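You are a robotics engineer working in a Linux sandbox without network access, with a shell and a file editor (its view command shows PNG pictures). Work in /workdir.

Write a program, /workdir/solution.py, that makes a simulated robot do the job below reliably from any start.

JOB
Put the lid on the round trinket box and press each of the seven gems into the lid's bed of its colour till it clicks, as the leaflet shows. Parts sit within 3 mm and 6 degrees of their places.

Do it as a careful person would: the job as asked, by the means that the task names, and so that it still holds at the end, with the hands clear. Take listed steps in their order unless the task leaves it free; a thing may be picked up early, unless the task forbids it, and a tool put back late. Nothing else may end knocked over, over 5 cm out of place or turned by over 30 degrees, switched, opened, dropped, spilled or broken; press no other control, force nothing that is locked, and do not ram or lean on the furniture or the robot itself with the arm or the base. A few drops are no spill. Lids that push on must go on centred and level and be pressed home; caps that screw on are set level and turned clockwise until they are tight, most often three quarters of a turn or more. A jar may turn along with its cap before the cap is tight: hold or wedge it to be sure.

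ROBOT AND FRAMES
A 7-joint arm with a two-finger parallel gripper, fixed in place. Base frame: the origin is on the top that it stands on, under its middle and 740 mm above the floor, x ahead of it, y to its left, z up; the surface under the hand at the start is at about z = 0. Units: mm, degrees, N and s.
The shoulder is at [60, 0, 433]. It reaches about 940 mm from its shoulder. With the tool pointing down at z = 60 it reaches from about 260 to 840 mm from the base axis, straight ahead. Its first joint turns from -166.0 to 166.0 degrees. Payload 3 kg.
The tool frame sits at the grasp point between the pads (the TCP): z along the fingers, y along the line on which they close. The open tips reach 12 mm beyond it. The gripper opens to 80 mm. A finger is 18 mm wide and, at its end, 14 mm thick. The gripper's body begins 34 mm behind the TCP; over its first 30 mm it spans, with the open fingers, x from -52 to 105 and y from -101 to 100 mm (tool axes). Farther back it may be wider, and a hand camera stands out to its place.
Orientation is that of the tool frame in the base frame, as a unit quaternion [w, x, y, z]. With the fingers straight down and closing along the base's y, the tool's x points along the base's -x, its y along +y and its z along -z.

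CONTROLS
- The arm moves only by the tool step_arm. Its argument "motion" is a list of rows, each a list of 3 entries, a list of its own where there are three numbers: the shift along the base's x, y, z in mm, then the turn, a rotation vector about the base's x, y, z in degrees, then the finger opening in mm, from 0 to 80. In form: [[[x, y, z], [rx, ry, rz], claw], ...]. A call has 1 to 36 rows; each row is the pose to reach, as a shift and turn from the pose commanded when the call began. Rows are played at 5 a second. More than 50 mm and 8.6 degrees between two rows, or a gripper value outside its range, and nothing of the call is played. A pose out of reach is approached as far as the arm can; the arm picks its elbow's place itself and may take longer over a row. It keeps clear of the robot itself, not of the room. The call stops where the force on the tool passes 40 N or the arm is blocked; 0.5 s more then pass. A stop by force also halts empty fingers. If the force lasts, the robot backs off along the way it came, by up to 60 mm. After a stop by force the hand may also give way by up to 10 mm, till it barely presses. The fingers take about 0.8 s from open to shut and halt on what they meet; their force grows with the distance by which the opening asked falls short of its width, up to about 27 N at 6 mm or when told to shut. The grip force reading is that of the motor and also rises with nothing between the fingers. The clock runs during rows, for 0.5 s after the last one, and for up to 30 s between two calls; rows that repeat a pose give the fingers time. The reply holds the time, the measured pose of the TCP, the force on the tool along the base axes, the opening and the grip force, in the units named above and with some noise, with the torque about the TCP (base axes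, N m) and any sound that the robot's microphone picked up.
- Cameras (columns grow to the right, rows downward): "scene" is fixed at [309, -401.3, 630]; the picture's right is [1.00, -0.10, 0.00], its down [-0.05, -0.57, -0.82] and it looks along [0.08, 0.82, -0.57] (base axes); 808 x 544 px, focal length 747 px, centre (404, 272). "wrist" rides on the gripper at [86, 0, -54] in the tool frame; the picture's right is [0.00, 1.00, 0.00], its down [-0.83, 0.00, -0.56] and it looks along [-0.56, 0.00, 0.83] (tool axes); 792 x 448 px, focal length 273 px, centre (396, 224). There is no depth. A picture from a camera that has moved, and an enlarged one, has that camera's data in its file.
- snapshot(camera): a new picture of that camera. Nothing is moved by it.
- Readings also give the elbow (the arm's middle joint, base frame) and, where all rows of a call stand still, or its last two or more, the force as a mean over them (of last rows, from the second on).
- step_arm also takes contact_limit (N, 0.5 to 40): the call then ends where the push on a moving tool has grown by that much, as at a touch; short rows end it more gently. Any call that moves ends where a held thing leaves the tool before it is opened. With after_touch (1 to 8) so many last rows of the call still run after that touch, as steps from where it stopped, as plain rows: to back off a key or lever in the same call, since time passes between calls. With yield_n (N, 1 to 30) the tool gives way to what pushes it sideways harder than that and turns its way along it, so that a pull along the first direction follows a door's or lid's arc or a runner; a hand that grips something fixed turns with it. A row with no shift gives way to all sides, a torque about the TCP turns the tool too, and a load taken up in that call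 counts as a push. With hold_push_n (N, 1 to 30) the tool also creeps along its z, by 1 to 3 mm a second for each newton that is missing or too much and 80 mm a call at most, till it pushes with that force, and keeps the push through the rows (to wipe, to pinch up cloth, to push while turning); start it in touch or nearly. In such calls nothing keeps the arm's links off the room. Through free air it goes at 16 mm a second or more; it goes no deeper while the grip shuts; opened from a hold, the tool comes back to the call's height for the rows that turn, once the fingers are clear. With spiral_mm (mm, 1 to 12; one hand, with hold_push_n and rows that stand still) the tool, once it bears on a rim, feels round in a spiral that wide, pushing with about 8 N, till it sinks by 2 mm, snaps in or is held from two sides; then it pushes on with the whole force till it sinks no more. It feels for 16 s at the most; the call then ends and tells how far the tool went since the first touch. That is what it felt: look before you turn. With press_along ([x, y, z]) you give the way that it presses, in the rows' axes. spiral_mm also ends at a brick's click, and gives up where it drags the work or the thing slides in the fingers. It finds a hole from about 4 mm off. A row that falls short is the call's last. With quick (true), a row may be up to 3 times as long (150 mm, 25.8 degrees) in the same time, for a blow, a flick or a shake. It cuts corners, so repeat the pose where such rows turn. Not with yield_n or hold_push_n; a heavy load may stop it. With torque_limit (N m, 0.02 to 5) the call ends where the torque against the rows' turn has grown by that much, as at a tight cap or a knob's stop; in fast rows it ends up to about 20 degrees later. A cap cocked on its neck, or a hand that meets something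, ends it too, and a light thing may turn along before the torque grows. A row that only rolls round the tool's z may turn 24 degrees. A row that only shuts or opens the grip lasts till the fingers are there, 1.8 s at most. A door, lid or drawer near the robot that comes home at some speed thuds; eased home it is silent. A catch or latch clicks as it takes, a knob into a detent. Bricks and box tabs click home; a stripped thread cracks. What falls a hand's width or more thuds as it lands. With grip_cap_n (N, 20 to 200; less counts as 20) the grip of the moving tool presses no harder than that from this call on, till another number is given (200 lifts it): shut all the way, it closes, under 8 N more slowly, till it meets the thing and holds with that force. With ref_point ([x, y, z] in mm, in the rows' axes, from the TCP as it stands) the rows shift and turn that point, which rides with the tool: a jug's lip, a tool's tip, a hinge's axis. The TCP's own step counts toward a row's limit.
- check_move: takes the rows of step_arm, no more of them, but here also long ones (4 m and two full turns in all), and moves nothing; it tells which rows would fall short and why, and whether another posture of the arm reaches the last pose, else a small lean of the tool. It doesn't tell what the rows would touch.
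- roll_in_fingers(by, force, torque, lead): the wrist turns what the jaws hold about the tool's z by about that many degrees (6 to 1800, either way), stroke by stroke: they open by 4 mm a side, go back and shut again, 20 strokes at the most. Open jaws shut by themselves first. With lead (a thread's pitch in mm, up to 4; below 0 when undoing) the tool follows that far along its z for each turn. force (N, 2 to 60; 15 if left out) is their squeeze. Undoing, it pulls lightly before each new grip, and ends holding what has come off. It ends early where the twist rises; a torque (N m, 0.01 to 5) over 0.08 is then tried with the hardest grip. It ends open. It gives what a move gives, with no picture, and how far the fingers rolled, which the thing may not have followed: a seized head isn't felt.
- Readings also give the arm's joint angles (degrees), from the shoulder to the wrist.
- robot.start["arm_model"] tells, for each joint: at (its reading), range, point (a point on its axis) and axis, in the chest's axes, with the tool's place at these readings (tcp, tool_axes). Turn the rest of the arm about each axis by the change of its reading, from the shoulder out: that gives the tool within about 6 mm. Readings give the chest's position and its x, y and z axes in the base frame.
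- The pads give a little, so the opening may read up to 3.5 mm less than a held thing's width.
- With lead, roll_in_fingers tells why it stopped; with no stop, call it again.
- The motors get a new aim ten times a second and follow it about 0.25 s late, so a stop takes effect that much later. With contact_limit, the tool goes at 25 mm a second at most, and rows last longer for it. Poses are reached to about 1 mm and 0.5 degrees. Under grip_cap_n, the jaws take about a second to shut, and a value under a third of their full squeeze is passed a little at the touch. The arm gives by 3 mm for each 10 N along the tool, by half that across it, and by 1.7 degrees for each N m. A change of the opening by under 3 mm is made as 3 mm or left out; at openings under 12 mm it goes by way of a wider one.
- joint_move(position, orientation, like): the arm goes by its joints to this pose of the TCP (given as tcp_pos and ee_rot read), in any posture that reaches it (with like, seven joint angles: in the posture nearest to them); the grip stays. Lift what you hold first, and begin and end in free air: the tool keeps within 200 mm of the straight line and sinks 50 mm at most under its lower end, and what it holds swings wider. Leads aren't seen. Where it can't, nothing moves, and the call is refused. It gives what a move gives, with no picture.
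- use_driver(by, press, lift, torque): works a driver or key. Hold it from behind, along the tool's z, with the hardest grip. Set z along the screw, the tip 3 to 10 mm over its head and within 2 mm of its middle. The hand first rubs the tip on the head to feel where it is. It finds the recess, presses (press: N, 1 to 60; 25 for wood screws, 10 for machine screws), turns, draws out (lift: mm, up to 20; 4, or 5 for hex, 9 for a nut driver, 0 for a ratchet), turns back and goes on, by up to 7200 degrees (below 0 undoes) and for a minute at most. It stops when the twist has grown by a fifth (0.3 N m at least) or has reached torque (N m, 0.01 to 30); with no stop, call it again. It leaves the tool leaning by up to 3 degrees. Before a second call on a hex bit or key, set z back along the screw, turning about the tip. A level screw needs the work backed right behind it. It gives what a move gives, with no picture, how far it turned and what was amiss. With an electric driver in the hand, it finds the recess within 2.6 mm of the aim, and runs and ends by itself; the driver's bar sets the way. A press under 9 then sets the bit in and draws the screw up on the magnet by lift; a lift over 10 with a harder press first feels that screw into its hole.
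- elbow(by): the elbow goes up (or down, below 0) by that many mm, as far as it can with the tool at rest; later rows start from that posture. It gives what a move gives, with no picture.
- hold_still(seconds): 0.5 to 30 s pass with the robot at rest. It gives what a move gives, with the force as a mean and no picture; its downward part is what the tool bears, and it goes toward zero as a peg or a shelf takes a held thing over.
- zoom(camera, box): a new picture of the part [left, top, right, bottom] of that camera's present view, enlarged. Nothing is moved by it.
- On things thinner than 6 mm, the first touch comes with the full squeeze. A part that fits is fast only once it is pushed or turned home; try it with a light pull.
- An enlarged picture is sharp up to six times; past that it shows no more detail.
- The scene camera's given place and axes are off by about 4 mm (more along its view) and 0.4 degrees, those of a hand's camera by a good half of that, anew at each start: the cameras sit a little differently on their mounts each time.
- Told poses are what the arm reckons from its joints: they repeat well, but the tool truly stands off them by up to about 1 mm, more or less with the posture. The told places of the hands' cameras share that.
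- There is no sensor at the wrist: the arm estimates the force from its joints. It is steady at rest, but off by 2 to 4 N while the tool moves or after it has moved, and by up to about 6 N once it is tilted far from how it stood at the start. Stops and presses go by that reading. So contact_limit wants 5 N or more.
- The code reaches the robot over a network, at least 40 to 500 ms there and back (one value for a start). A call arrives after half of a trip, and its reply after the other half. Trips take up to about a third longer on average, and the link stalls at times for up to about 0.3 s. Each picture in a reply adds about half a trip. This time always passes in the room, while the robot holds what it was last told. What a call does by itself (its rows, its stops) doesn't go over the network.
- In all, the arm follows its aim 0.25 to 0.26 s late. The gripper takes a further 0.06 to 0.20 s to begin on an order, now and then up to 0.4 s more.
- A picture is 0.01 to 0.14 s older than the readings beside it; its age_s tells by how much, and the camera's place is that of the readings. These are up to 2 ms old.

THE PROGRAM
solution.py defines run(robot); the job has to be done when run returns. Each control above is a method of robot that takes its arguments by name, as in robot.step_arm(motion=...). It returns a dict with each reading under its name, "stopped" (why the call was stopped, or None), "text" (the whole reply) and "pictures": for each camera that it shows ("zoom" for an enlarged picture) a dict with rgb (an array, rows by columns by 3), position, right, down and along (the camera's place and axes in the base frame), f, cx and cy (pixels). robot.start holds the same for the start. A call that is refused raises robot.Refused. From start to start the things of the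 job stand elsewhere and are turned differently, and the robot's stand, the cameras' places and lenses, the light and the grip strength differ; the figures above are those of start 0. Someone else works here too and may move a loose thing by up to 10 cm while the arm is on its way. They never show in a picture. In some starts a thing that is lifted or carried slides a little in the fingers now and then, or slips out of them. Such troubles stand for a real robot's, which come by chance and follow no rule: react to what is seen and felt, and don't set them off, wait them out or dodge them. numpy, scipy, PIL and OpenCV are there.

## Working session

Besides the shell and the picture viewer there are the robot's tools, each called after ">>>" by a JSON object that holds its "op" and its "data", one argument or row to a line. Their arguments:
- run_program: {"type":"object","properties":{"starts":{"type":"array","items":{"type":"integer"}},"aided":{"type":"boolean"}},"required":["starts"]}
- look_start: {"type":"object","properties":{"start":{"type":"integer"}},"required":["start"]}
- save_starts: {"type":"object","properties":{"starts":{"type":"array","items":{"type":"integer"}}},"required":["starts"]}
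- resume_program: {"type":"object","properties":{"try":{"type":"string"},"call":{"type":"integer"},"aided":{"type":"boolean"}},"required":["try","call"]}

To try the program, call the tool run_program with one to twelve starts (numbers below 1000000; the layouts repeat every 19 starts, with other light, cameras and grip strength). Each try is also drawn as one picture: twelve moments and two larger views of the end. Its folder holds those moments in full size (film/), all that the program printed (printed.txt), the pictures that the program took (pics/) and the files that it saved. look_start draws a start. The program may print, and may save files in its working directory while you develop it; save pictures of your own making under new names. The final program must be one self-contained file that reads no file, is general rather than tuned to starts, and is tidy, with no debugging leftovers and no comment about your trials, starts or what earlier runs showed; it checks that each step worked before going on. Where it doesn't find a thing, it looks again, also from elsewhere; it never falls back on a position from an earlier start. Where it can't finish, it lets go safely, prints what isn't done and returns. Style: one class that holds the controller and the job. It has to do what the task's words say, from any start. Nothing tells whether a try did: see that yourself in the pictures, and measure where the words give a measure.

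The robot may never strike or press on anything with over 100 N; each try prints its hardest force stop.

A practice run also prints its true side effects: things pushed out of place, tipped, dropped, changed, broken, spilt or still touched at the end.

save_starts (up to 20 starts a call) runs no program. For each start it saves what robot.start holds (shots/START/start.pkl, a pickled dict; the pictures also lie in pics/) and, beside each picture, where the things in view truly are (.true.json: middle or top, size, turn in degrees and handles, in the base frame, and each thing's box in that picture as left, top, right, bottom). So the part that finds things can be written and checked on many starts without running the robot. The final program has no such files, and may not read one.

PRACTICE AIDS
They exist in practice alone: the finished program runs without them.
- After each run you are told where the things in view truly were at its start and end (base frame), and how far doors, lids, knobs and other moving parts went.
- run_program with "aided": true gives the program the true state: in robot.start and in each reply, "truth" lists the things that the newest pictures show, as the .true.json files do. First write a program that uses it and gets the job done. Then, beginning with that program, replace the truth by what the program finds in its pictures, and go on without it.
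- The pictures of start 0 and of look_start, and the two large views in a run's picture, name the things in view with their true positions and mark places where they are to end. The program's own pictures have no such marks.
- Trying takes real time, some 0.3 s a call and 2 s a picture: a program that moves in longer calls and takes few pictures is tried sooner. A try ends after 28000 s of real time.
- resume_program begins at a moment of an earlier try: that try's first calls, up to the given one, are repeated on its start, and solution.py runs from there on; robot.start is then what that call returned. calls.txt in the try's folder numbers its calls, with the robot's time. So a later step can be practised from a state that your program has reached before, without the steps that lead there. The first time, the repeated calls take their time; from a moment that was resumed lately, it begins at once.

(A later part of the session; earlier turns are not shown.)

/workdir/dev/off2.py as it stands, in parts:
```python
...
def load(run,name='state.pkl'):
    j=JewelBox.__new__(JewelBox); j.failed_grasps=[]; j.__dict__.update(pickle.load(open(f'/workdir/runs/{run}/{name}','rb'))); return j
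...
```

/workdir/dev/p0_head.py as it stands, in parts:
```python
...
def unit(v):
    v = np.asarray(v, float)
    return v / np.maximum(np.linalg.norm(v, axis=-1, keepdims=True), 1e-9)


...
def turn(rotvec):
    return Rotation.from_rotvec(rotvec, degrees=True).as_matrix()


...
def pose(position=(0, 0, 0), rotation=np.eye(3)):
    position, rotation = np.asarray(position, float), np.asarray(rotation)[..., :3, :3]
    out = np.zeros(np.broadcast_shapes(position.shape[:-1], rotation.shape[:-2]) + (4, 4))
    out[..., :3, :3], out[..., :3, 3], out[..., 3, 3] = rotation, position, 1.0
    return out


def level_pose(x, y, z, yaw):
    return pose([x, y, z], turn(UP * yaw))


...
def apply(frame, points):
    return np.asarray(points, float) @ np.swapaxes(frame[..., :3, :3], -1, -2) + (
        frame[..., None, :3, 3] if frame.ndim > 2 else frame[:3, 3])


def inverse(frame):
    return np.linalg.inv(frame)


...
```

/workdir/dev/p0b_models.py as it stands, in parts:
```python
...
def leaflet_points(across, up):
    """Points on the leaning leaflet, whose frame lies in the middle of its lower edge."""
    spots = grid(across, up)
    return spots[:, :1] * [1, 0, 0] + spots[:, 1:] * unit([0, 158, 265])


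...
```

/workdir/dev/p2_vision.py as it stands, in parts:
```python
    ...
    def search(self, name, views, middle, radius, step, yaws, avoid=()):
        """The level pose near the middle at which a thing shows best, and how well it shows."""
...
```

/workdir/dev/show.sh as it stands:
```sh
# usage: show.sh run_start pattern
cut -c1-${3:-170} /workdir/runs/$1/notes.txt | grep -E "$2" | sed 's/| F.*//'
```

```bash
cd /workdir; cat dev/p6_gems.py dev/p7_job.py
```

```text
    # ---------------------------------------------------------------- taking a gem

    def find_gem(self, colour, near):
        """Look for a gem where it was last known to be, then ever further afield; at last go by an unsure sighting."""
        places = [near, self.row[:3, 3], self.box[:3, 3]] + list(apply(self.row, [
            (-20, -180, 0), (-250, -200, 0), (140, -10, 0), (140, -180, 0), (-360, -10, 0), (-90, 50, 0)]))
        for place in places + places[:3]:
            if colour not in self.gems:
                self.survey(place * [1, 1, 0], 160)
        if colour not in self.gems and colour in self.guesses:
            self.gems[colour] = self.guesses[colour]
        return colour in self.gems

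    def settled(self, colour):
        """The gem's pose, laid square if it all but rests on its base or a flat side."""
        frame, middle = self.gems[colour], pose(self.middle_of(colour))
        faces = np.vstack([-UP, shape_of(colour)["sides"]]) @ frame[:3, :3].T
        error = swing(faces[faces[:, 2].argmin()], -UP)
        return middle @ pose(rotation=turn(error)) @ inverse(middle) @ frame if np.linalg.norm(error) < 6 else frame

    def confirm_gem(self, colour):
        """Check in one picture that the gem lies where it is thought to, and correct its pose."""
        middle = self.middle_of(colour)
        view = self.close_up(self.around(middle, 25))
        frame, share = self.fit(partial(gem_edges, shape_of(colour)), self.gems[colour], [view], 2.0,
                                [2, 2, 0.05, 0.1, 0.1, 5], pose(middle))
        self.note('confirm_gem', colour, round(share, 2), (frame - self.gems[colour])[:3, 3].round(1))
        if share > 0.55:
            self.gems[colour] = frame
        return self.accept(self.gems[colour], share) or colour in self.guesses

    @staticmethod
    def rest_costs(shape, holds):
        """For each hold and lean: how poorly the gem would come to rest, and the height at which to let go."""
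        down = -tool_axes(0.0, *LEANS.T)[:, 2]
        gravity = np.einsum("nij,lj->nli", holds[:, :3, :3], down)
        gem_depth = (gravity @ shape["skin"].T).max(2) - np.einsum("nli,ni->nl", gravity, holds[:, :3, 3])
        hand_depth = np.max([(grid(*box.T) @ down.T).max(0) + (0.5 if i < 4 else 5.0) for i, box in enumerate(hand_boxes(30.0))], 0)
        fall = np.maximum(hand_depth - gem_depth, 0)
        foot = (unit(gravity * [1, 1, 0]) @ (shape["outline"](-1.0) - 0.55 * shape["middle"]).T).max(2)
        tipping = angle_between(gravity, -UP) / np.degrees(np.arctan2(np.maximum(foot, 6), 7.0))
        askew = np.degrees(np.arccos(np.clip((gravity @ shape["sides"].T).max(2), -1, 1)))
        cost = np.where(tipping < 0.75, 80 * tipping, 150 + askew) + 3 * fall + np.abs(LEANS) @ [0.2, 0.6]
        return np.where(fall < 8, cost, np.inf), gem_depth + fall

    def pinches(self, colour):
        """Holds that only pinch the gem's middle, from any side, and leave it to turn in the fingers."""
        gem, middle = self.gems[colour], self.middle_of(colour)
        skin = apply(gem, shape_of(colour)["skin"]) - middle
        floor = max(skin[:, 2].min(), self.ground(middle) - middle[2] + 0.5)
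        holds = []
        for axes in tool_axes(*grid(np.arange(0, 360, 10), [-20, -10, 0, 15, 30, 45], [-7, 0, 7]).T):
            spread = skin @ axes[:, 1]
            corner = np.abs(axes[2, :2]) @ [9, np.ptp(spread) / 2 + 19]
            depth = min(5.0, (floor + corner + 1.2) / axes[2, 2])
            pinch = hold(axes[:, 1], axes[:, 2], middle + axes[:, 1] * (spread.min() + spread.max()) / 2,
                         depth, np.ptp(spread), 170 - 12 * depth + np.ptp(spread))
            holds += [dict(pinch, tool=inverse(gem) @ pinch["tool"])] if depth > -1 else []
        return holds

    def hold_options(self, colour):
        """Holds with what each costs, for seating the gem or else standing it up; some come at it askew."""
        shape, gem = shape_of(colour), self.gems[colour]
        regular = [h for h in shape["holds"] if (gem @ h["tool"])[2, 2] < -0.55]
        holds = regular + self.pinches(colour)
        tools = np.array([h["tool"] for h in holds])
        seating = np.where([h["seats"] for h in holds], 0.0, np.inf)
        if shape is DROP:
            seating += 25 * self.strain(self.lid @ BEDS[colour] @ tools)
        purpose = np.minimum(seating, 90 + self.rest_costs(shape, tools)[0].min(1))
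        return [dict(h, grasp=h["tool"] @ PADS @ pose(rotation=turn([skew, 0, 0])) @ inverse(PADS), seats=seating[i] < np.inf,
                     cost=h["cost"] + purpose[i] + 2.5 * abs(skew))
                for i, h in enumerate(holds) for skew in ((0, 7, -7, 14, -14) if i < len(regular) and not h["sink"] else (0,))]

    def choose_hold(self, colour):
        """The best hold that the arm can reach and that there is room for; or None."""
        options = self.hold_options(colour)
        grasps = self.gems[colour] @ np.array([option["grasp"] for option in options])
        slant, roll = angle_between(grasps[:, :3, 2], -UP), np.abs(90 - angle_between(grasps[:, :3, 1], UP))
        cost = np.array([option["cost"] for option in options]) + 0.2 * slant + 0.6 * roll
        cost += 25 * np.maximum(self.strain(grasps), self.strain(grasps @ pose(-40 * UP))) + np.where(roll < 26, 0, np.inf)
        cost += np.where(self.setbacks(grasps) < 2, 70 * self.setbacks(grasps), np.inf)
        best, least = None, np.inf
        for i in np.argsort(cost):
            if cost[i] >= least:
                break
            opening = options[i]["width"] + 9
            if self.clearance(grasps[i:i + 1], opening, [colour])[0] > 0.4:
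                way = np.concatenate([grasps[i] @ pose(-np.outer([0, 6, 14, 26, 40], UP)), shifted(grasps[i], np.outer([12, 25], UP))])
                room = self.clearance(way, opening, [colour]).min()
                total = cost[i] + 12 * max(0.0, 3 - room - options[i]["sink"])
                if room > 0.4 and total < least:
                    best, least = options[i], total
                    self.info = f"cost {total:.0f} room {room:.1f} width {best['width']:.1f} sink {best['sink']} slant {slant[i]:.0f} roll {roll[i]:.0f} seats {best['seats']}"
        return best

    def take_gem(self, colour, choice):
        """Take a gem and lift it clear; gives its pose in the tool frame, or None."""
        self.opening = choice["width"] + 9
        if not self.travel(self.gems[colour] @ choice["grasp"] @ pose(-40 * UP)):
            self.failed_grasps.append(self.gems[colour] @ choice["grasp"])
            return None
        if not self.confirm_gem(colour):
            return None
        grasp = self.gems[colour] @ choice["grasp"]
        self.move(grasp @ pose(-20 * UP), 10.0)
        if not self.pick_up(shifted(grasp, -UP * choice["sink"])):
            self.note('missed', (self.tool - grasp)[:3, 3].round(1))
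            self.failed_grasps.append(grasp)
            self.let_go()
            return None
        self.note('took', (self.tool - grasp)[:3, 3].round(1))
        gem = self.gems.pop(colour)
        held = shifted(inverse(choice["tool"]), (inverse(self.tool) @ grasp)[:3, 3] * [1, 0, 1])
        if choice["sink"] and self.holds_width(GEM_WIDTH):
            # Squeezed from end to end, a lying teardrop may roll up onto its tip.
            standing = turn(swing(gem[:3, 1], -UP)) @ gem[:3, :3]
            held = inverse(self.tool) @ pose(gem[:3, 3] + 9.2 * UP, standing)
            held[1, 3] = 0.0
        self.load = apply(held, shape_of(colour)["skin"])
        self.move(shifted(self.tool, UP * 25), 8.0)
        return held

    # ---------------------------------------------------------------- sliding a gem that cannot be gripped

    def ways_out(self, colour, lengths):
        """Level shifts that take a gem past its neighbours to a more open place, the best first."""
        middle = self.middle_of(colour)
        points = self.obstacles([colour])[0]
        points = points[(points[:, 2] > middle[2] - 4) & (np.linalg.norm(points - middle, axis=1) < 200)]
        q = grid(np.arange(0, 360, 15), lengths)
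        shifts = heading(q[:, 0]) * q[:, 1:]
        paths = middle + shifts[:, None] * np.linspace(0, 1.2, 13)[:, None]
        gaps = np.linalg.norm((paths[:, :, None] - points)[..., :2], axis=-1)
        nearest, steps = gaps.min(2, initial=200), np.diff(self.ground(paths), axis=1)
        free = (nearest.min(1) > np.minimum(nearest[:, 0] - 2, 10)) & np.all((steps <= 0) & (steps > -10), 1)
        crowding = np.log(np.exp(-gaps[:, 10] / 30).sum(1) + 1) + q[:, 1] / 150
        return [shifts[i] for i in np.argsort(crowding) if free[i]]

    def strokes(self, colour, bite, run_up):
        """Strokes of the shut fingertips that pass so deep under the gem's top: (pose at the gem, start, end)."""
        top = np.r_[self.middle_of(colour)[:2], apply(self.gems[colour], shape_of(colour)["skin"])[:, 2].max()]
        axes = tool_axes(*grid(np.arange(0, 360, 15), [-20, -10, 0, 5, 10, 20, 35], [-24, -12, 0, 12, 24]).T)
        tips = top - bite * UP + np.vstack([np.zeros(3), ring(7 + bite / 2, 0, 8)])
        tools = pose(tips[:, None] - FINGERTIP * axes[:, :, 2], axes).reshape(-1, 4, 4)
        cost = (angle_between(tools[:, :3, 2], -UP) + 15 * self.strain(tools) + 40 * self.setbacks(tools)
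                + np.repeat(np.linalg.norm((tips - top)[:, :2], axis=1), len(axes)))
        cost[self.clearance(tools, 0, [colour]) < 0.5] = np.inf
        tools = tools[np.argsort(cost)[:min(150, np.isfinite(cost).sum())]]
        for shift in self.ways_out(colour, [18, 30, 50, 80] if run_up else [18, 28]) if len(tools) else ():
            starts, ends = shifted(tools, -run_up * unit(shift)), shifted(tools, shift - 0.6 * run_up * unit(shift))
            room = np.min([self.clearance(starts, 0, [] if run_up else [colour])]
                          + [self.clearance(part, 0, [colour]) for part in (ends, (starts + ends) / 2, shifted(starts, 20 * UP))], 0)
            for i in np.nonzero((room > 0.5) & np.isfinite(self.strain(starts) + self.strain(ends)))[0][:1]:
                yield tools[i], starts[i], ends[i]

    def slide_gem(self, colour):
        """Push a hemmed-in gem from behind, or else drag it by its top; gives where it was sent, or None."""
        self.grip(0)
        for bite, run_up, options in ((6, 32, {"contact_limit": 14}), (0, 0, {"hold_push_n": 6})):
            for tool, start, end in itertools.islice(self.strokes(colour, bite, run_up), 3):
                self.failed_grasps.append(tool)
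                self.note('stroke', bite, start[:3, 3].round(), (end - start)[:3, 3].round(), self.polar(start)[3:].round())
                if self.travel(shifted(start, UP * 20)):
                    self.feel(start if run_up else shifted(start, -UP * 4), 2.0)
                    self.note('stroke down', (self.tool - start)[:3, 3].round(1))
                    self.move(shifted(self.tool, (end - start)[:3, 3]), 4.0, **options)
                    place = self.middle_of(colour) + (self.tool - tool + 0.6 * (tool - start))[:3, 3] * [1, 1, 0]
                    self.move(shifted(self.tool, UP * 25), 8.0)
                    return place
        return None

    # ---------------------------------------------------------------- putting a gem down to take it anew

    def free_spots(self):
        """Places on the bare table before the box with room to turn the hand, the best first."""
        spots = apply(self.row, grid(np.arange(-340, 111, 15), np.arange(-210, -139, 10), [0]))
        points = np.vstack([self.obstacles(())[0]] + [apply(board, board_border(0, 0)) for board in self.boards])
        gap = np.linalg.norm((spots[:, None] - points[points[:, 2] < 150])[..., :2], axis=2).min(1)
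        bare = np.nanmean([self.sample(view, self.likeness(view, "wood"), spots[:, None] + ring(60, 0, 12)) for view in self.overviews]
                          + [np.full((len(spots), 12), 0.5)], (0, 2))
        score = np.minimum(gap, 135) + 150 * bare - 0.3 * np.abs(np.linalg.norm((spots - SHOULDER)[:, :2], axis=1) - 530)
        return spots[np.argsort(-score)]

    def put_down(self, colour, held):
        """Lower the gem onto the bare table, upright if the hand can lean far enough."""
        costs, heights = self.rest_costs(shape_of(colour), inverse(held)[None])
        lean, height = LEANS[costs.argmin()], heights[0, costs.argmin()]
        for spot in self.free_spots()[:40:4]:
            ends = pose(spot + UP * height, tool_axes(np.arange(0, 360, 10), *lean))
            gems = ends @ held
            upright = gems[0, 2, 2] > 0.6
            facing = bearing(gems[:, :3, 1 if upright else 2]) - bearing(spot - SHOULDER)
            awkward = np.abs(wrap(2 * (facing - 135))) / 4 if upright else np.abs(wrap(facing - 200))
            cost = 0.5 * awkward + 60 * self.strain(ends) + 10 * np.maximum(12 - self.clearance(shifted(ends, UP * 14), 36), 0)
            self.note('put_down', spot.round(), lean, round(costs.min()), cost.argmin() * 10, np.round(cost.min()), 'tilt', round(angle_between(gems[0, :3, 2], UP)))
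            if cost.min() < np.inf and self.travel(shifted(ends[cost.argmin()], UP * 14)) or not self.holding():
                break
        if self.holding():
            self.feel(shifted(self.tool, -UP * max(0, self.tool[2, 3] - height + 3)), 2.0)
            self.note('set', round(self.tool[2, 3] - height, 1))

    # ---------------------------------------------------------------- seating a gem

    def gem_in_hand(self, colour, held):
        """Measure how the gem sits in the fingers; None if that cannot be made out."""
        shape = shape_of(colour)
        view = self.close_up(self.around(apply(self.tool @ held, shape["middle"]), 25), at_load=True)
        sight = view["tool"] @ pose(PADS[:3, 3], turn(swing(UP, PADS[:3, 3] - self.told_mount[:3, 3])))
        fits = []
        for tilt, (x, z) in itertools.product((0, 14, -14), ((0, 0), (0, 2.5), (0, -2.5), (3, 0), (-3, 0))):
            start = view["tool"] @ PADS @ pose([x, 0, z], turn([0, tilt, 0])) @ inverse(PADS) @ held
            frame, share = self.fit(partial(gem_edges, shape), start, [view], 2.0, [2, 0.5, 0.2, 2, 4, 2], sight)
            fits.append((share - 0.015 * np.hypot(x, z) - 0.004 * abs(tilt), inverse(view["tool"]) @ frame))
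            if fits[0][0] > 0.7:
                break
        share, found = max(fits, key=lambda f: f[0])
        self.note('in hand', round(fits[0][0], 2), round(share, 2), (found - held)[:3, 3].round(1), rotvec_of(found @ inverse(held)).round(1))
        return found if share > 0.5 else None

    def seat_pose(self, colour, held):
        """The tool's pose with the gem home in its bed; the round gem may be turned any way."""
        turns = np.arange(0, 360, 360 if shape_of(colour) is DROP else 3)
        homes = self.lid @ BEDS[colour] @ pose(rotation=turn(np.outer(turns, UP))) @ inverse(held)
        return homes[np.argmin(angle_between(homes[:, :3, 0], self.tool[:3, 0]) + 200 * self.strain(homes))]

    def push_in(self, home):
        """Lower the gem into its bed, feeling for it if need be, and push; True if it went in."""
        self.sounds = []
        self.move(shifted(home, UP * (BED_DEPTH + 3)), 10.0, 3)
        if self.holding():
            self.feel(shifted(home, -UP * 3), 1.0)
        self.note('touch', (self.tool - home)[:3, 3].round(1))
        if self.holding() and not self.clicked() and self.tool[2, 3] > home[2, 3] + 3.0:
            self.push(20, spiral_mm=4)
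            self.note('spiral', (self.tool - home)[:3, 3].round(1))
        if self.holding() and not self.clicked() and self.tool[2, 3] < home[2, 3] + 3.0:
            self.push(25)
            self.note('push', (self.tool - home)[:3, 3].round(1))
        return self.clicked() or self.holding() and self.tool[2, 3] < home[2, 3] + 1.5

    def seat_gem(self, colour, held):
        """Bring the gem over its bed, measure both and push it in; True if it went in."""
        for _ in range(4):
            if not self.holding() or not self.travel(shifted(self.seat_pose(colour, held), UP * 32)):
                break
            if not self.confirm_lid([3, 3, 0.05, 0.1, 0.1, 4]):
                if self.locate_lid() and self.lid_is_on():
                    continue
                break
            held = self.gem_in_hand(colour, held)
            if held is None or angle_between(held[:3, 2], -UP) > 9 or held[2, 3] < FINGERTIP + 2.5:
                break
            if self.push_in(self.seat_pose(colour, held)):
                return True
            self.move(shifted(self.tool, UP * 12), 4.0)
        return False

    def lies_in_bed(self, colour):
        """True if the loose gem has dropped square into its own bed."""
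        off = inverse(self.lid @ BEDS[colour]) @ self.gems[colour]
        askew = np.linalg.norm(rotvec_of(off)) if shape_of(colour) is DROP else angle_between(off[:3, 2], UP)
        return np.hypot(*apply(off, shape_of(colour)["middle"])[:2] - shape_of(colour)["middle"][:2]) < 2 and off[2, 3] < BED_DEPTH and askew < 10

    def press_gem(self, colour):
        """Press on a gem that sits in its bed, with the shut fingertips; True if it clicks or is home."""
        ends = self.lid @ BEDS[colour] @ pose([0, 0.6 * shape_of(colour)["middle"][1], GEM_HEIGHT + FINGERTIP],
                                              tool_axes(np.arange(0.0, 360.0, 30.0)))
        end = ends[np.argmin(self.strain(ends) + np.maximum(2 - self.clearance(ends, 0, [colour]), 0))]
        self.sounds, height = [], np.inf
        self.grip(0)
        if self.travel(shifted(end, UP * 14)) and self.feel(shifted(end, -UP * 3), 2.0):
            self.note('press touch', (self.tool - end)[:3, 3].round(1))
            self.press(12, 20, 28)
            height = self.tool[2, 3] - end[2, 3]
            self.note('press', (self.tool - end)[:3, 3].round(1))
        self.move(shifted(self.tool, UP * 35), 10.0)
        self.grip(40)
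        return self.clicked() or height < 0.5

    def carry_gem(self, colour, choice):
        """Take a gem and seat it, or else put it down; gives whether it is seated, and where it was let go."""
        place = self.middle_of(colour)
        held = self.take_gem(colour, choice)
        if held is None:
            return False, place
        done = choice["seats"] and self.holds_width(GEM_WIDTH) and self.seat_gem(colour, held)
        if self.holding() and not done:
            self.put_down(colour, held)
        place = apply(self.tool @ held, shape_of(colour)["middle"])
        place[2] = self.ground(place) + 8
        self.let_go()
        return done and (self.clicked() or self.press_gem(colour)), place

    def set_gem(self, colour):
        """Get one gem into its bed, however it lies and whatever befalls it on the way."""
        near, pressed = self.row[:3, 3], False
        for _ in range(20):
            if not (self.lid_is_on() or self.close_box()) or not self.find_gem(colour, near):
                return False
            near, self.gems[colour] = self.middle_of(colour), self.settled(colour)
            pressed = not pressed and self.lies_in_bed(colour)
            choice = None if pressed else self.choose_hold(colour)
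            self.note('==', desc(colour, self.gems[colour]), 'press' if pressed else None if choice is None else self.info)
            if pressed:
                done = self.press_gem(colour)
            elif choice is not None:
                done, near = self.carry_gem(colour, choice)
            else:
                done, near = False, self.slide_gem(colour)
            if near is None:
                return False
            self.gems.pop(colour, None)
            self.guesses.pop(colour, None)
            if done:
                self.seated.append(colour)
                return True
            if np.linalg.norm((near - self.lid[:3, 3])[:2]) < LID_RADIUS + 30:
                self.locate_lid()
            self.examine([near])
        return False

    # ---------------------------------------------------------------- the job

    def is_home(self, colour, views):
        """True if the views show a gem of that colour square and deep in its bed."""
        bed = self.lid @ BEDS[colour]
        frame, share = max((self.fit(partial(seated_edges, colour), shifted(bed, UP * z), views, 1.5, [1, 1, 2, 1, 1, 1])
                            for z in (0, 2)), key=lambda f: f[1])
        seen = self.stone_colour(shape_of(colour), frame, views)[0]
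        self.note('is_home', colour, seen, round(share, 2), (inverse(bed) @ frame)[:3, 3].round(1), rotvec_of(inverse(bed) @ frame).round(1))
        return share > 0.45 and gap_between(frame, bed) < 1.4 and (seen == colour or colour == "pink")

    def check_gems(self):
        """Look the lid over; a gem that is not seen home in its bed no longer counts as seated."""
        views = self.looks(self.lid[:3, 3], 72, 200, [(110, 55), (200, 55), (290, 55)])
        if len(views) > 1:
            self.lid = self.fit(self.lid_edges, self.lid, views, 2.0, [2, 2, 2, 1, 1, 2], brightness=0.1)[0]
            self.seated = [colour for colour in self.seated if self.is_home(colour, views)]

    def release(self):
        """Set down whatever is still held, and take the hand clear."""
        if self.holding():
            self.feel(shifted(self.tool, -UP * (self.tool[2, 3] - 10)), 4.0)
            self.let_go(20.0)
        self.load = None
        self.move(self.eased(shifted(self.tool, UP * max(0, 200 - self.tool[2, 3]))))

    def attempt(self, step, *arguments):
        """Run a step; if it breaks off, free the hand and count it as failed."""
        try:
            return step(*arguments)
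        except (self.robot.Refused, RuntimeError, ValueError) as error:
            print(f"{step.__name__} broke off: {error}")
            self.release()
            return False

    def work(self):
        """Close the box and seat the gems in the leaflet's order, then go over what the last look finds amiss."""
        if not (self.attempt(self.find_workplace) and self.attempt(self.locate_box)):
            return
        for _ in range(4):
            if not self.attempt(self.close_box):
                continue
            self.attempt(self.check_gems if self.seated else self.square_lid)
            left = [colour for colour in ORDER if colour not in self.seated]
            if not left:
                return
            for colour in left:
                self.dump(f'state_{colour}.pkl')
                self.attempt(self.set_gem, colour)

    def run(self):
        self.work()
        self.release()
        undone = [] if self.lid_is_on() else ["the lid is not on the box"]
        undone += [f"the {colour} gem is not in its bed" for colour in ORDER if colour not in self.seated]
        print("Not done: " + "; ".join(undone) + "." if undone else "The lid is on and all seven gems are in their beds.")


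def run(robot):
    JewelBox(robot).run()
```

```bash
cd /workdir; ls; ls runs 2>/dev/null | tail -20; cat dev/x_common.py; cat dev/sum.sh; cat dev/x_peek.py
```

```text
bak
dev
pics
runs
shots
solution.py
start0
view
026_start14
026_start15
026_start16
026_start4
026_start6
026_start7
026_start9
027_start0
028_start0
029_start0
029_start1
029_start11
029_start12
029_start17
029_start18
029_start2
029_start27
029_start3
029_start5
030_start0

import pickle, time, json
_OUT=[]
def _note(j,*a):
    r=j.reading
    if not _OUT: _OUT.append(open('notes.txt','w'))
    print(f"[{r['time_s']:.0f} #{getattr(j.robot,'n',0)}]",*a,'| F',np.round(r.get('mean force',r['force'])).astype(int).tolist(),'w',r['grip_width'],(r['stopped'] or '')[:50],r.get('heard',''),flush=True,file=_OUT[0])
JewelBox.note=_note
def desc(c,G):
    return f"{c} {apply(G,shape_of(c)['middle']).round(1)} tilt {angle_between(G[:3,2],UP):.0f} low {apply(G,shape_of(c)['skin'])[:,2].min():.1f}"
def dump(j,name):
    d={k:v for k,v in j.__dict__.items() if k not in('robot','overviews') and not callable(v)}
    d['overviews']=[{k:v[k] for k in ('rgb','f','centre','told','camera','tool','blockers')} for v in j.overviews]
    pickle.dump(d,open(name,'wb'))
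JewelBox.dump=dump
class Logged:
    def __init__(s,robot,limit=2500,hook=None): s.r=robot; s.start=robot.start; s.Refused=robot.Refused; s.n=0; s.f=open('log.txt','w'); s.limit=limit; s.hook=hook; s.truth={}
    def raw(s,name,**k):
        r=getattr(s.r,name)(**k); s.n+=1
        a={x:(y if x!='motion' else (len(y),np.round(y[-1][0]).tolist(),np.round(y[-1][1]).tolist(),y[-1][2])) for x,y in k.items()}
        for t in r.get('truth') or []:
            if 'centre' in t:
                v=(t['centre'],t.get('yaw'),t.get('tilt'))
                if s.truth.get(t['name'])!=v: print('   TRUTH',t['name'],*v,file=s.f)
                s.truth[t['name']]=v
        if 'tcp_pos' in r and name not in('zoom','snapshot'):
            w,x,y,z=r['ee_rot']; T=pose(r['tcp_pos'],Rotation.from_quat([x,y,z,w]).as_matrix())
            print(s.n,r['time_s'],name,a,'->',r['tcp_pos'],'pol',JewelBox.polar(T)[[0,1,3,4,5]].round().astype(int).tolist(),'q',np.round(r['joint angles']).astype(int).tolist(),'w',r['grip_width'],'F',r['force'],(r['stopped'] or '')[:60],'REACH' if 'out of reach' in r['text'] else '',r.get('heard',''),file=s.f,flush=True)
            if r['time_s']>s.limit: raise KeyError('too long')
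        else: print(s.n,name,file=s.f)
        return r
    def __getattr__(s,name):
        def call(**k):
            return (s.hook and name=='step_arm' and s.hook(s,k)) or s.raw(name,**k)
        return call
def guarded(f):
    import traceback
    try: f()
    except Exception as e:
        t=traceback.extract_tb(e.__traceback__); print('EXC',repr(e)[:150],[(x.name,x.lineno) for x in t[1:9]])
def run(robot):
    guarded(JewelBox(Logged(robot)).run)
# usage: sum.sh run_prefix
cd /workdir
for d in runs/$1_start*; do r=${d#runs/}; echo "== $r: holds $(grep -c ' == ' $d/notes.txt) lid looks $(grep -c 'lid at' $d/notes.txt) t $(tail -1 $d/notes.txt | cut -d' ' -f1) $(tail -1 $d/printed.txt | cut -c1-90)"; sh dev/show.sh $r "left the tool|missed|stroke [0-9]|[0-9] None|in hand 0\.[0-4]|confirm_... 0\.[0-4]|confirm_gem [a-z]+ 0\.[0-4]|press touch|reach|its limit" 120; grep "TRUTH.*leaflet" $d/log.txt | sed -n '1p;$p' | uniq | awk 'NR==1{a=$0} NR==2{print a; print}'; done
def load(robot,run,name='state.pkl'):
    if 'wrist' not in robot.start.get('pictures',{}):
        robot.start=dict(robot.start,pictures=robot.snapshot(camera='wrist')['pictures'])
    j=JewelBox(robot)
    d=pickle.load(open(f'/workdir/runs/{run}/{name}','rb'))
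    for k in ('reading','tool','opening','sounds'): d.pop(k)
    j.__dict__.update(d); return j
```

```bash
cd /workdir; grep -n "leaflet" runs/029_start0/log.txt | head -30; sed -n '/^36[0-9] /p;/^37[0-9] /p' runs/029_start0/log.txt | cut -c1-260; python - <<'E'
import pickle
s=pickle.load(open('/workdir/shots/0/start.pkl','rb'))
print(s['arm_model'])
E
```

```text
11:   TRUTH jewelled box leaflet [149.0, 505.0, 133.0] 38.0 0
475:   TRUTH jewelled box leaflet [148.0, 509.0, 133.0] 39.0 0
477:   TRUTH jewelled box leaflet [147.0, 512.0, 133.0] 40.0 0
360 697.3 step_arm {'motion': (8, [0.0, 0.0, 0.0], [-0.0, -0.0, -0.0], 0.0), 'hold_push_n': 25} -> [395.8, 316.8, 73.6] pol [43, 462, 30, 0, 0] q [32, 34, 7, 138, -26, 9, -56] w 15.4 F [-7.4, -6.8, 25.0]   snap
361 698.3 step_arm {'motion': (2, [0.0, 0.0, 5.0], [-0.0, -0.0, -0.0], 0.0)} -> [395.8, 316.8, 73.7] pol [43, 462, 30, -1, 0] q [32, 34, 7, 138, -26, 10, -56] w 15.4 F [-3.6, -2.9, 9.6]   
362 700.5 step_arm {'motion': (3, [0.0, 0.0, 0.0], [-0.0, -0.0, -0.0], 24.4)} -> [395.7, 316.8, 73.6] pol [43, 462, 30, -1, 0] q [32, 34, 6, 138, -26, 9, -56] w 24.3 F [-2.1, -1.8, -0.4]   
363 702.1 step_arm {'motion': (5, [0.0, 0.0, 32.0], [0.0, -0.0, 0.0], 24.4)} -> [395.8, 316.5, 102.2] pol [43, 461, 30, -1, 0] q [29, 29, 10, 140, -24, 13, -57] w 24.3 F [0.3, 0.0, 1.0]   
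364 707.0 step_arm {'motion': (21, [59.0, 239.0, 8.0], [4.0, -11.0, -138.0], 25.5)} -> [455.1, 556.6, 110.5] pol [55, 683, -120, -6, -6] q [72, 53, -18, 90, 10, 41, 73] w 24.3 F [-3.8, -1.4, -0.1]   
365 709.2 step_arm {'motion': (8, [7.0, 60.0, -53.0], [2.0, -4.0, -27.0], 25.5)} -> [461.8, 615.8, 56.5] pol [57, 735, -150, -7, -7] q [73, 71, -22, 66, 14, 50, 103] w 24.3 F [-3.4, -1.0, -1.6]   
366 zoom
367 710.6 step_arm {'motion': (3, [3.0, -2.0, -20.0], [-0.0, -0.0, -0.0], 25.5)} -> [464.4, 614.2, 36.4] pol [57, 735, -150, -8, -7] q [72, 74, -21, 62, 14, 50, 104] w 24.3 F [-2.1, -1.2, 0.3]   
368 712.8 step_arm {'motion': (8, [2.0, -3.0, -19.0], [0.0, 0.0, 0.0], 25.5), 'contact_limit': 7} -> [466.7, 611.6, 17.4] pol [56, 734, -150, -7, -7] q [71, 77, -21, 60, 15, 49, 104] w 24.3 F [0.0, -2.3, 0.2]   
369 714.4 step_arm {'motion': (3, [0.0, 0.0, 0.0], [0.0, -0.0, -0.0], 0.0)} -> [466.7, 611.7, 17.5] pol [56, 735, -149, -7, -7] q [71, 76, -21, 61, 14, 49, 103] w 15.6 F [0.6, -2.5, 0.5]   
370 716.0 step_arm {'motion': (5, [0.0, 0.0, 25.0], [0.0, 0.0, -0.0], 0.0)} -> [466.5, 611.8, 42.8] pol [56, 735, -149, -7, -7] q [73, 73, -23, 64, 17, 49, 102] w 15.6 F [-2.5, -1.0, -1.3]   
371 718.7 step_arm {'motion': (23, [67.0, -373.0, -13.0], [-13.0, 64.0, 107.0], 0.0)} -> [533.6, 417.4, 42.7] pol [41, 631, -75, -25, 4] q [57, 63, -15, 80, 0, 59, 35] w 0.0 F [-3.2, -0.1, 0.2] stopped in row 11: the held thing left the tool; the command  
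372 720.3 step_arm {'motion': (3, [0.0, 0.0, 0.0], [0.0, 0.0, 0.0], 24.0)} -> [533.5, 417.3, 42.3] pol [41, 631, -75, -25, 4] q [57, 63, -15, 80, 0, 59, 35] w 23.9 F [-2.5, -1.1, -0.3]   
373 721.9 step_arm {'motion': (5, [2.0, 9.0, 30.0], [0.0, 0.0, -0.0], 24.0)} -> [535.1, 426.4, 72.7] pol [42, 638, -75, -25, 4] q [58, 60, -15, 80, 0, 62, 35] w 23.9 F [-2.8, -1.8, 0.6]   
374 724.0 step_arm {'motion': (7, [2.0, 25.0, 21.0], [24.0, -7.0, -10.0], 80.0)} -> [537.1, 452.3, 93.2] pol [43, 657, -87, 0, 0] q [52, 49, -9, 98, 12, 33, 35] w 80.0 F [-3.2, -2.6, 1.1]   
375 zoom
376 728.3 step_arm {'motion': (18, [-7.0, -75.0, -30.0], [0.0, 0.0, 85.0], 80.0)} -> [530.1, 377.5, 63.0] pol [39, 603, 2, 0, 0] q [32, 47, 6, 110, -10, 24, -40] w 80.0 F [-0.9, -2.4, -1.1]   
377 zoom
378 732.7 step_arm {'motion': (18, [3.0, 74.0, 30.0], [0.0, -0.0, 85.0], 80.0)} -> [533.4, 451.4, 94.1] pol [44, 654, 83, 0, 0] q [22, 52, 23, 98, -31, 37, -109] w 80.0 F [-1.5, -1.4, 0.1]   
379 zoom
{'at': [22.24, 24.47, -0.72, 112.73, 0.46, 42.88, 21.28], 'range': [[-164.0, 164.0], [-99.0, 99.0], [-164.0, 164.0], [6.0, 174.0], [-164.0, 164.0], [-33.0, 179.0], [-209.0, 119.0]], 'point': [[60.0, 0.0, 0.0], [60.0, 0.0, 0.0], [181.2, 49.5, 287.7], [251.0, 77.0, 253.5], [550.4, 194.2, 27.8], [550.4, 194.2, 27.8], [632.3, 226.0, -79.3]], 'axis': [[0.0, 0.0, 1.0], [-0.3785, 0.9256, 0.0], [0.3834, 0.1568, 0.9102], [-0.3679, 0.9299, -0.0052], [0.6333, 0.2464, -0.7337], [-0.3624, 0.932, 0.0002], [-0.0013, -0.0003, -1.0]], 'slides': [False, False, False, False, False, False, False], 'tcp': [632.1, 226.0, -179.3], 'tool_axes': [[-1.0, 0.0006, 0.0013], [0.0006, 1.0, -0.0003], [-0.0013, -0.0003, -1.0]]}
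```

```bash
cd /workdir; sed -n '465,480p' runs/029_start0/log.txt | cut -c1-200; cat > dev/t18.py <<'E'
import pickle,re,sys,glob,ast
import numpy as np
exec(open('/workdir/dev/p0_head.py').read()+open('/workdir/dev/p0b_models.py').read())
def fk(model,q):
    T=np.eye(4); out=[]
    for p,a,q0,qi in zip(model['point'],model['axis'],model['at'],q):
        out.append((apply(T,np.array(p))+[0,0,433],T[:3,:3]@a))
        R=pose(p)@pose(rotation=turn(np.array(a)*(qi-q0)))@pose(-np.array(p)); T=T@R
    return out
m=pickle.load(open('/workdir/shots/0/start.pkl','rb'))['arm_model']
def leaf(c,yaw): return level_pose(c[0],c[1],0,yaw)@pose([0,-79,0])
if __name__=='__main__':
    L=leaf([149,505],38)
    n=unit([0,-265,158])
    for q in ([72, 53, -18, 90, 10, 41, 73],[73, 71, -22, 66, 14, 50, 103],[72, 74, -21, 62, 14, 50, 104],[71, 77, -21, 60, 15, 49, 104],[73, 73, -23, 64, 17, 49, 102]):
        j=fk(m,q)
        E,W=apply(inverse(L),j[3][0]),apply(inverse(L),j[5][0])
        print(q,'E',E.round(),round(E@n),'W',W.round(),round(W@n),'pin',(j[5][1]@L[:3,:3]).round(2))
E
python dev/t18.py
```

```text
359 695.1 step_arm {'motion': (11, [0.0, 0.0, -10.0], [-0.0, 0.0, -0.0], 0.0), 'contact_limit': 7} -> [395.8, 316.6, 75.9] pol [43, 462, 31, -1, 0] q [32, 34, 7, 138, -25, 10, -56] w 15.4 F [-2.7, -3.
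   TRUTH green teardrop gem [393.0, 320.0, 64.0] 44.0 1
360 697.3 step_arm {'motion': (8, [0.0, 0.0, 0.0], [-0.0, -0.0, -0.0], 0.0), 'hold_push_n': 25} -> [395.8, 316.8, 73.6] pol [43, 462, 30, 0, 0] q [32, 34, 7, 138, -26, 9, -56] w 15.4 F [-7.4, -6.8, 25
361 698.3 step_arm {'motion': (2, [0.0, 0.0, 5.0], [-0.0, -0.0, -0.0], 0.0)} -> [395.8, 316.8, 73.7] pol [43, 462, 30, -1, 0] q [32, 34, 7, 138, -26, 10, -56] w 15.4 F [-3.6, -2.9, 9.6]   
   TRUTH green teardrop gem [393.0, 320.0, 64.0] 44.0 0
362 700.5 step_arm {'motion': (3, [0.0, 0.0, 0.0], [-0.0, -0.0, -0.0], 24.4)} -> [395.7, 316.8, 73.6] pol [43, 462, 30, -1, 0] q [32, 34, 6, 138, -26, 9, -56] w 24.3 F [-2.1, -1.8, -0.4]   
363 702.1 step_arm {'motion': (5, [0.0, 0.0, 32.0], [0.0, -0.0, 0.0], 24.4)} -> [395.8, 316.5, 102.2] pol [43, 461, 30, -1, 0] q [29, 29, 10, 140, -24, 13, -57] w 24.3 F [0.3, 0.0, 1.0]   
364 707.0 step_arm {'motion': (21, [59.0, 239.0, 8.0], [4.0, -11.0, -138.0], 25.5)} -> [455.1, 556.6, 110.5] pol [55, 683, -120, -6, -6] q [72, 53, -18, 90, 10, 41, 73] w 24.3 F [-3.8, -1.4, -0.1]   
365 709.2 step_arm {'motion': (8, [7.0, 60.0, -53.0], [2.0, -4.0, -27.0], 25.5)} -> [461.8, 615.8, 56.5] pol [57, 735, -150, -7, -7] q [73, 71, -22, 66, 14, 50, 103] w 24.3 F [-3.4, -1.0, -1.6]   
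366 zoom
   TRUTH jewelled box leaflet [148.0, 509.0, 133.0] 39.0 0
367 710.6 step_arm {'motion': (3, [3.0, -2.0, -20.0], [-0.0, -0.0, -0.0], 25.5)} -> [464.4, 614.2, 36.4] pol [57, 735, -150, -8, -7] q [72, 74, -21, 62, 14, 50, 104] w 24.3 F [-2.1, -1.2, 0.3]   
   TRUTH jewelled box leaflet [147.0, 512.0, 133.0] 40.0 0
368 712.8 step_arm {'motion': (8, [2.0, -3.0, -19.0], [0.0, 0.0, 0.0], 25.5), 'contact_limit': 7} -> [466.7, 611.6, 17.4] pol [56, 734, -150, -7, -7] q [71, 77, -21, 60, 15, 49, 104] w 24.3 F [0.0, -2
   TRUTH round pink gem [467.0, 611.0, 9.0] 42.0 90
369 714.4 step_arm {'motion': (3, [0.0, 0.0, 0.0], [0.0, -0.0, -0.0], 0.0)} -> [466.7, 611.7, 17.5] pol [56, 735, -149, -7, -7] q [71, 76, -21, 61, 14, 49, 103] w 15.6 F [0.6, -2.5, 0.5]   
[72, 53, -18, 90, 10, 41, 73] E [-118. -118.  561.] 388 W [185. -56. 319.] 212 pin [-0.26  0.96 -0.14]
[73, 71, -22, 66, 14, 50, 103] E [ -98. -104.  464.] 327 W [228. -21. 261.] 151 pin [-0.29  0.94 -0.19]
[72, 74, -21, 62, 14, 50, 104] E [ -95. -107.  446.] 320 W [231. -17. 246.] 141 pin [-0.3   0.94 -0.17]
[71, 77, -21, 60, 15, 49, 104] E [ -92. -112.  429.] 316 W [231. -26. 223.] 137 pin [-0.29  0.94 -0.17]
[73, 73, -23, 64, 17, 49, 102] E [ -97. -104.  453.] 322 W [231. -23. 252.] 148 pin [-0.27  0.95 -0.17]
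```

```bash
cd /workdir; cat > dev/t19.py <<'E'
exec(open('/workdir/dev/t18.py').read().split("if __name__")[0])
import os
pts=leaflet_points(np.linspace(-210,210,43),np.linspace(0,310,32))
for d in sorted(glob.glob('/workdir/runs/02[69]_start*')):
    st=int(d.split('start')[1]); f=f'/workdir/shots/{st}/start.pkl'
    if not os.path.exists(f): f=f'/workdir/shots/{st%19}/start.pkl'
    if not os.path.exists(f): print('no',d); continue
    m=pickle.load(open(f,'rb'))['arm_model']
    L=None; res=[]
    for line in open(d+'/log.txt'):
        if 'TRUTH' in line and 'leaflet' in line and L is None:
            c=ast.literal_eval(re.search(r'\[.*\]',line).group()); yaw=float(line.split(']')[1].split()[0]); L=leaf(c,yaw); P=apply(L,pts)
        r=re.match(r'(\d+) \S+ (\w+).*-> (\[.*?\]) pol (\[.*?\]) q (\[.*?\])',line)
        if r and L is not None:
            q=ast.literal_eval(r.group(5)); j=fk(m,q); W,pin=j[5]; fore=j[4][1]
            S=[(W,65),(W+80*pin,55),(W+70*pin-90*fore,55),(W+30*pin-200*fore,60)]
            g=[np.linalg.norm(P-c,axis=1).min()-rr for c,rr in S]
            res.append((round(min(g)),int(np.argmin(g)),int(r.group(1)),r.group(3),q))
    res.sort()
    print(d.split('/')[-1],[x[:3] for x in res[:5]],res[0][3:])
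E
python dev/t19.py
```

```text
Traceback (most recent call last):
  File "/workdir/dev/t19.py", line 20, in <module>
    print(d.split('/')[-1],[x[:3] for x in res[:5]],res[0][3:])
                                                    ~~~^^^
IndexError: list index out of range
```

```bash
cd /workdir; sed -i 's/res\[0\]\[3:\])/res and res[0][3:])/' dev/t19.py; python dev/t19.py
```

```text
026_start0 [] []
026_start1 [] []
026_start10 [] []
026_start11 [] []
026_start13 [] []
026_start14 [] []
026_start15 [] []
026_start16 [] []
026_start4 [] []
026_start6 [] []
026_start7 [] []
026_start9 [] []
029_start0 [(10, 1, 368), (14, 1, 367), (14, 1, 369), (21, 1, 370), (24, 1, 365)] ('[466.7, 611.6, 17.4]', [71, 77, -21, 60, 15, 49, 104])
029_start1 [(54, 1, 380), (60, 1, 378), (60, 1, 379), (68, 1, 381), (69, 1, 317)] ('[254.9, -737.7, 18.0]', [-58, 75, -20, 72, 29, 19, 12])
029_start11 [(96, 1, 70), (108, 1, 116), (108, 1, 117), (123, 1, 115), (123, 1, 118)] ('[286.6, 605.5, 107.7]', [86, 46, -15, 108, 6, 19, 43])
029_start12 [(84, 1, 192), (86, 1, 204), (86, 1, 205), (90, 1, 193), (95, 1, 191)] ('[515.9, 259.5, 23.2]', [28, 48, 2, 114, 0, 31, -61])
029_start17 [(57, 1, 141), (57, 1, 142), (61, 1, 140), (67, 1, 143), (74, 1, 221)] ('[205.4, -574.8, 17.4]', [-71, 52, -4, 112, 3, 9, -65])
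029_start18 [(110, 1, 179), (110, 1, 180), (125, 1, 178), (130, 1, 181), (132, 1, 54)] ('[276.4, 714.4, 14.1]', [66, 73, 9, 68, 0, 34, -53])
029_start2 [(89, 1, 164), (90, 1, 165), (90, 1, 166), (101, 1, 167), (106, 1, 162)] ('[291.1, -512.4, 42.0]', [-45, 50, -17, 110, 10, 32, -13])
029_start27 [(50, 1, 173), (56, 1, 242), (73, 1, 248), (82, 1, 253), (82, 1, 254)] ('[534.2, -326.5, 113.5]', [15, 51, -42, 120, 60, 24, 7])
029_start3 [(97, 1, 176), (98, 1, 180), (98, 1, 181), (106, 1, 195), (107, 1, 196)] ('[277.1, -674.7, 64.1]', [-48, 67, -31, 79, 42, 46, 66])
029_start5 [(104, 1, 177), (104, 1, 178), (115, 1, 68), (121, 1, 174), (121, 1, 176)] ('[335.0, -593.6, 24.1]', [-62, 58, -3, 94, 6, 28, -39])
```

```bash
cd /workdir; cat > dev/t20.py <<'E'
import glob,re,ast,numpy as np
for d in sorted(glob.glob('/workdir/runs/02[4-9]_start*')):
    try: L=open(d+'/notes.txt').read().split('\n')
    except: continue
    cur=None;slip=None
    for l in L:
        m=re.search(r'== (\w+) \[(.*?)\] tilt (\d+)',l)
        if m:
            p=np.array(m.group(2).split(),float)
            if slip is not None and cur==m.group(1):
                print(d.split('/')[-1],cur,'from',last.round(),'slip at',slip,'rest',p.round(),'tilt',m.group(3),'r0 %.0f r %.0f'%(np.hypot(last[0]-60,last[1]),np.hypot(p[0]-60,p[1])),'d %.0f'%np.hypot(*(p-slip)[:2]))
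            slip=None;cur=m.group(1);last=p
        m=re.search(r'STOP \[(.*?)\].*left the tool',l)
        if m: slip=np.array(m.group(1).split(),float)
E
python dev/t20.py
```

```text
026_start1 blue from [  -9. -515.    8.] slip at [ 116. -456.  107.] rest [  70. -486.    7.] tilt 90 r0 519 r 486 d 55
026_start1 pink from [ 255. -741.    9.] slip at [ -10. -515.   43.] rest [ -40. -547.    8.] tilt 180 r0 766 r 556 d 44
026_start13 green from [ 144. -634.   11.] slip at [ 147. -605.  107.] rest [  95. -556.    7.] tilt 90 r0 640 r 558 d 71
026_start13 green from [  95. -556.    7.] slip at [  18. -532.   43.] rest [  27. -533.    7.] tilt 90 r0 558 r 534 d 9
026_start13 pink from [ 238. -502.   14.] slip at [ 236. -498.  128.] rest [ 237. -501.   14.] tilt 0 r0 532 r 532 d 4
026_start7 purple from [-113. -507.    8.] slip at [-108. -504.   93.] rest [-110. -520.    7.] tilt 90 r0 536 r 547 d 16
029_start0 red from [342. 488.   8.] slip at [403. 438.  88.] rest [381. 475.   7.] tilt 90 r0 564 r 573 d 43
029_start0 red from [381. 472.   7.] slip at [509. 298.  69.] rest [690. 372.   7.] tilt 90 r0 571 r 731 d 195
029_start0 pink from [467. 611.   9.] slip at [534. 417.  43.] rest [482. 468.  15.] tilt 90 r0 734 r 630 d 73
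029_start1 purple from [ 137. -606.   14.] slip at [ 131. -606.  113.] rest [ 134. -600.   13.] tilt 90 r0 611 r 605 d 6
029_start1 pink from [ 255. -741.    9.] slip at [ 134. -668.   44.] rest [ 162. -671.   14.] tilt 0 r0 766 r 678 d 28
029_start12 red from [691.  61.  14.] slip at [507. 209. 107.] rest [546. 268.   7.] tilt 90 r0 634 r 555 d 71
029_start17 green from [ 169. -644.   14.] slip at [ 133. -584.  106.] rest [ 151. -614.   13.] tilt 90 r0 654 r 620 d 35
029_start18 purple from [276. 715.   7.] slip at [406. 394.  38.] rest [408. 446.   7.] tilt 90 r0 747 r 565 d 52
029_start18 purple from [408. 446.   7.] slip at [409. 445.  39.] rest [381. 437.   7.] tilt 90 r0 565 r 542 d 29
029_start27 red from [ 543. -377.   14.] slip at [ 472. -302.  106.] rest [ 492. -322.   13.] tilt 90 r0 613 r 539 d 29
029_start27 green from [ 614. -395.    7.] slip at [ 285. -480.   51.] rest [ 364. -509.    7.] tilt 90 r0 680 r 593 d 84
029_start27 pink from [ 425. -446.   14.] slip at [ 404. -367.  129.] rest [ 412. -399.   14.] tilt 0 r0 576 r 532 d 33
029_start3 yellow from [ 163. -598.   14.] slip at [ 163. -562.  107.] rest [ 166. -576.   14.] tilt 0 r0 607 r 586 d 15
029_start3 red from [ 282. -674.   14.] slip at [ 278. -674.  104.] rest [ 287. -674.   14.] tilt 0 r0 710 r 711 d 9
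029_start3 purple from [ 137. -713.   14.] slip at [ 192. -568.  120.] rest [ 159. -592.   13.] tilt 90 r0 717 r 600 d 41
029_start3 purple from [ 159. -592.   13.] slip at [  59. -555.   58.] rest [  14. -541.    7.] tilt 90 r0 600 r 543 d 47
029_start3 purple from [  14. -541.    7.] slip at [  13. -541.   40.] rest [   9. -538.    7.] tilt 90 r0 543 r 540 d 5
```

```bash
cd /workdir; ls shots | tr '\n' ' '; echo; python - <<'E'
import json,glob
for s in range(19):
    fs=glob.glob(f'/workdir/shots/{s}/pics/*scene*.true.json')
    if not fs: print(s,'none'); continue
    t=json.load(open(fs[0]))
    t=t if isinstance(t,list) else t.get('things',t)
    if s==0: print(json.dumps(t)[:2500])
    print(s,[(x['name'][:14],x.get('yaw')) for x in t if 'gem' not in x['name']])
E
ls runs/029_start12/pics | head -20
```

```text
0 1 10 11 12 13 14 15 16 17 18 19 2 20 27 3 4 46 5 6 7 9 
[{"name": "round trinket box", "centre": [364.0, 350.0, 25.0], "size": [132.0, 132.0, 50.0], "yaw": 45.0, "tilt": 0, "foot_top_z": [0.0, 50.0], "box": [336, 270, 440, 362]}, {"name": "trinket box lid", "centre": [208.0, 197.0, 26.0], "size": [132.0, 130.0, 39.0], "yaw": 50.0, "tilt": 0, "foot_top_z": [6.0, 45.0], "box": [198, 368, 319, 461]}, {"name": "red teardrop gem", "centre": [375.0, 476.0, 9.0], "size": [17.0, 27.0, 16.0], "yaw": 2.0, "tilt": 19, "foot_top_z": [-2.0, 21.0], "box": [382, 260, 395, 270]}, {"name": "orange teardrop gem", "centre": [554.0, 481.0, 14.0], "size": [24.0, 18.0, 16.0], "yaw": 164.0, "tilt": 0, "foot_top_z": [6.0, 22.0], "box": [502, 252, 519, 265]}, {"name": "yellow teardrop gem", "centre": [527.0, 528.0, 14.0], "size": [24.0, 18.0, 16.0], "yaw": 165.0, "tilt": 0, "foot_top_z": [6.0, 22.0], "box": [479, 235, 494, 249]}, {"name": "green teardrop gem", "centre": [440.0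, 456.0, 14.0], "size": [17.0, 27.0, 16.0], "yaw": 138.0, "tilt": 0, "foot_top_z": [6.0, 22.0], "box": [430, 264, 444, 280]}, {"name": "blue teardrop gem", "centre": [543.0, 419.0, 14.0], "size": [24.0, 18.0, 16.0], "yaw": -180.0, "tilt": 0, "foot_top_z": [6.0, 22.0], "box": [505, 277, 521, 292]}, {"name": "purple teardrop gem", "centre": [386.0, 528.0, 8.0], "size": [24.0, 18.0, 16.0], "yaw": 45.0, "tilt": 0, "foot_top_z": [0.0, 16.0], "box": [386, 244, 403, 257]}, {"name": "round pink gem", "centre": [468.0, 612.0, 9.0], "size": [17.0, 17.0, 16.0], "yaw": 42.0, "tilt": 90, "foot_top_z": [-3.0, 21.0], "box": [435, 212, 447, 224]}, {"name": "gem board", "centre": [491.0, 492.0, 3.0], "size": [160.0, 180.0, 6.0], "yaw": 45.0, "tilt": 0, "foot_top_z": [0.0, 6.0], "box": [390, 220, 548, 313]}]
0 [('round trinket ', 45.0), ('trinket box li', 50.0)]
1 [('round trinket ', -90.0), ('trinket box li', -72.0), ('jewelled box l', -91.0), ('lid board', -72.0)]
2 [('round trinket ', -90.0), ('trinket box li', -96.0), ('jewelled box l', -85.0), ('lid board', -96.0)]
3 [('round trinket ', -90.0), ('trinket box li', -96.0), ('lid board', -96.0)]
4 [('round trinket ', -96.0), ('trinket box li', -77.0), ('lid board', -77.0), ('jewelled box l', -79.0)]
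5 [('round trinket ', -90.0), ('trinket box li', -101.0)]
6 [('round trinket ', 0.0), ('trinket box li', -9.0), ('lid board', -9.0), ('jewelled box l', -2.0)]
7 [('round trinket ', -90.0), ('trinket box li', -93.0), ('lid board', -93.0)]
8 none
9 [('round trinket ', -90.0), ('trinket box li', -92.0), ('lid board', -92.0), ('jewelled box l', -89.0)]
10 [('round trinket ', -92.0), ('trinket box li', -89.0), ('jewelled box l', -93.0), ('lid board', -89.0)]
11 [('round trinket ', 45.0), ('trinket box li', 34.0), ('lid board', 34.0), ('jewelled box l', 51.0)]
12 [('round trinket ', 3.0), ('trinket box li', 18.0)]
13 [('round trinket ', -90.0), ('trinket box li', -96.0), ('lid board', -96.0)]
14 [('round trinket ', -79.0), ('trinket box li', -103.0), ('jewelled box l', -95.0), ('lid board', -103.0)]
15 [('round trinket ', -90.0), ('trinket box li', -109.0), ('jewelled box l', -87.0), ('lid board', -109.0)]
16 [('round trinket ', -90.0), ('trinket box li', -101.0), ('lid board', -101.0)]
17 [('round trinket ', -80.0), ('trinket box li', -80.0), ('jewelled box l', -93.0), ('lid board', -80.0)]
18 [('round trinket ', 45.0), ('trinket box li', 47.0)]
000_scene.json
000_scene.png
000_wrist.json
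000_wrist.png
006_wrist.json
006_wrist.png
011_wrist.json
011_wrist.png
014_zoom.json
014_zoom.png
016_zoom.json
016_zoom.png
020_zoom.json
020_zoom.png
023_zoom.json
023_zoom.png
026_zoom.json
026_zoom.png
029_zoom.json
029_zoom.png
```

View /workdir/start0/pics/000_scene.png

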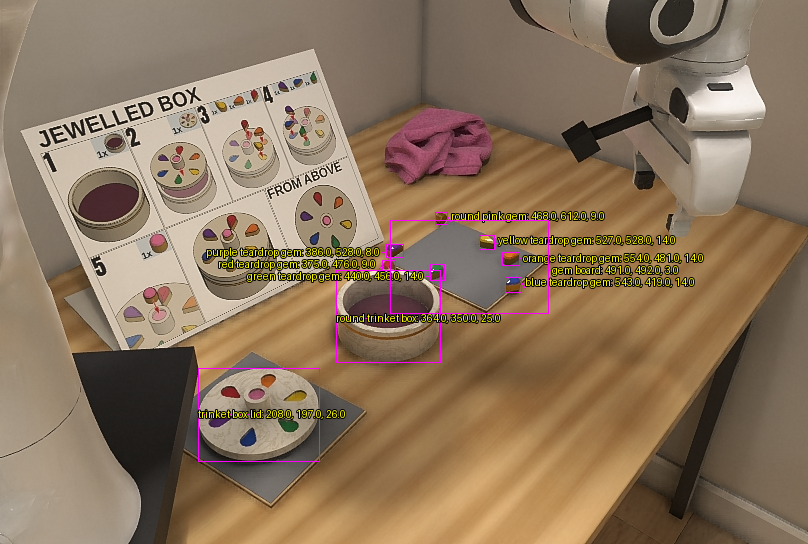

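View /workdir/runs/029_start17/pics/016_zoom.png

```text
The path /workdir/runs/029_start17/pics/016_zoom.png does not exist. Please provide a valid path.
```

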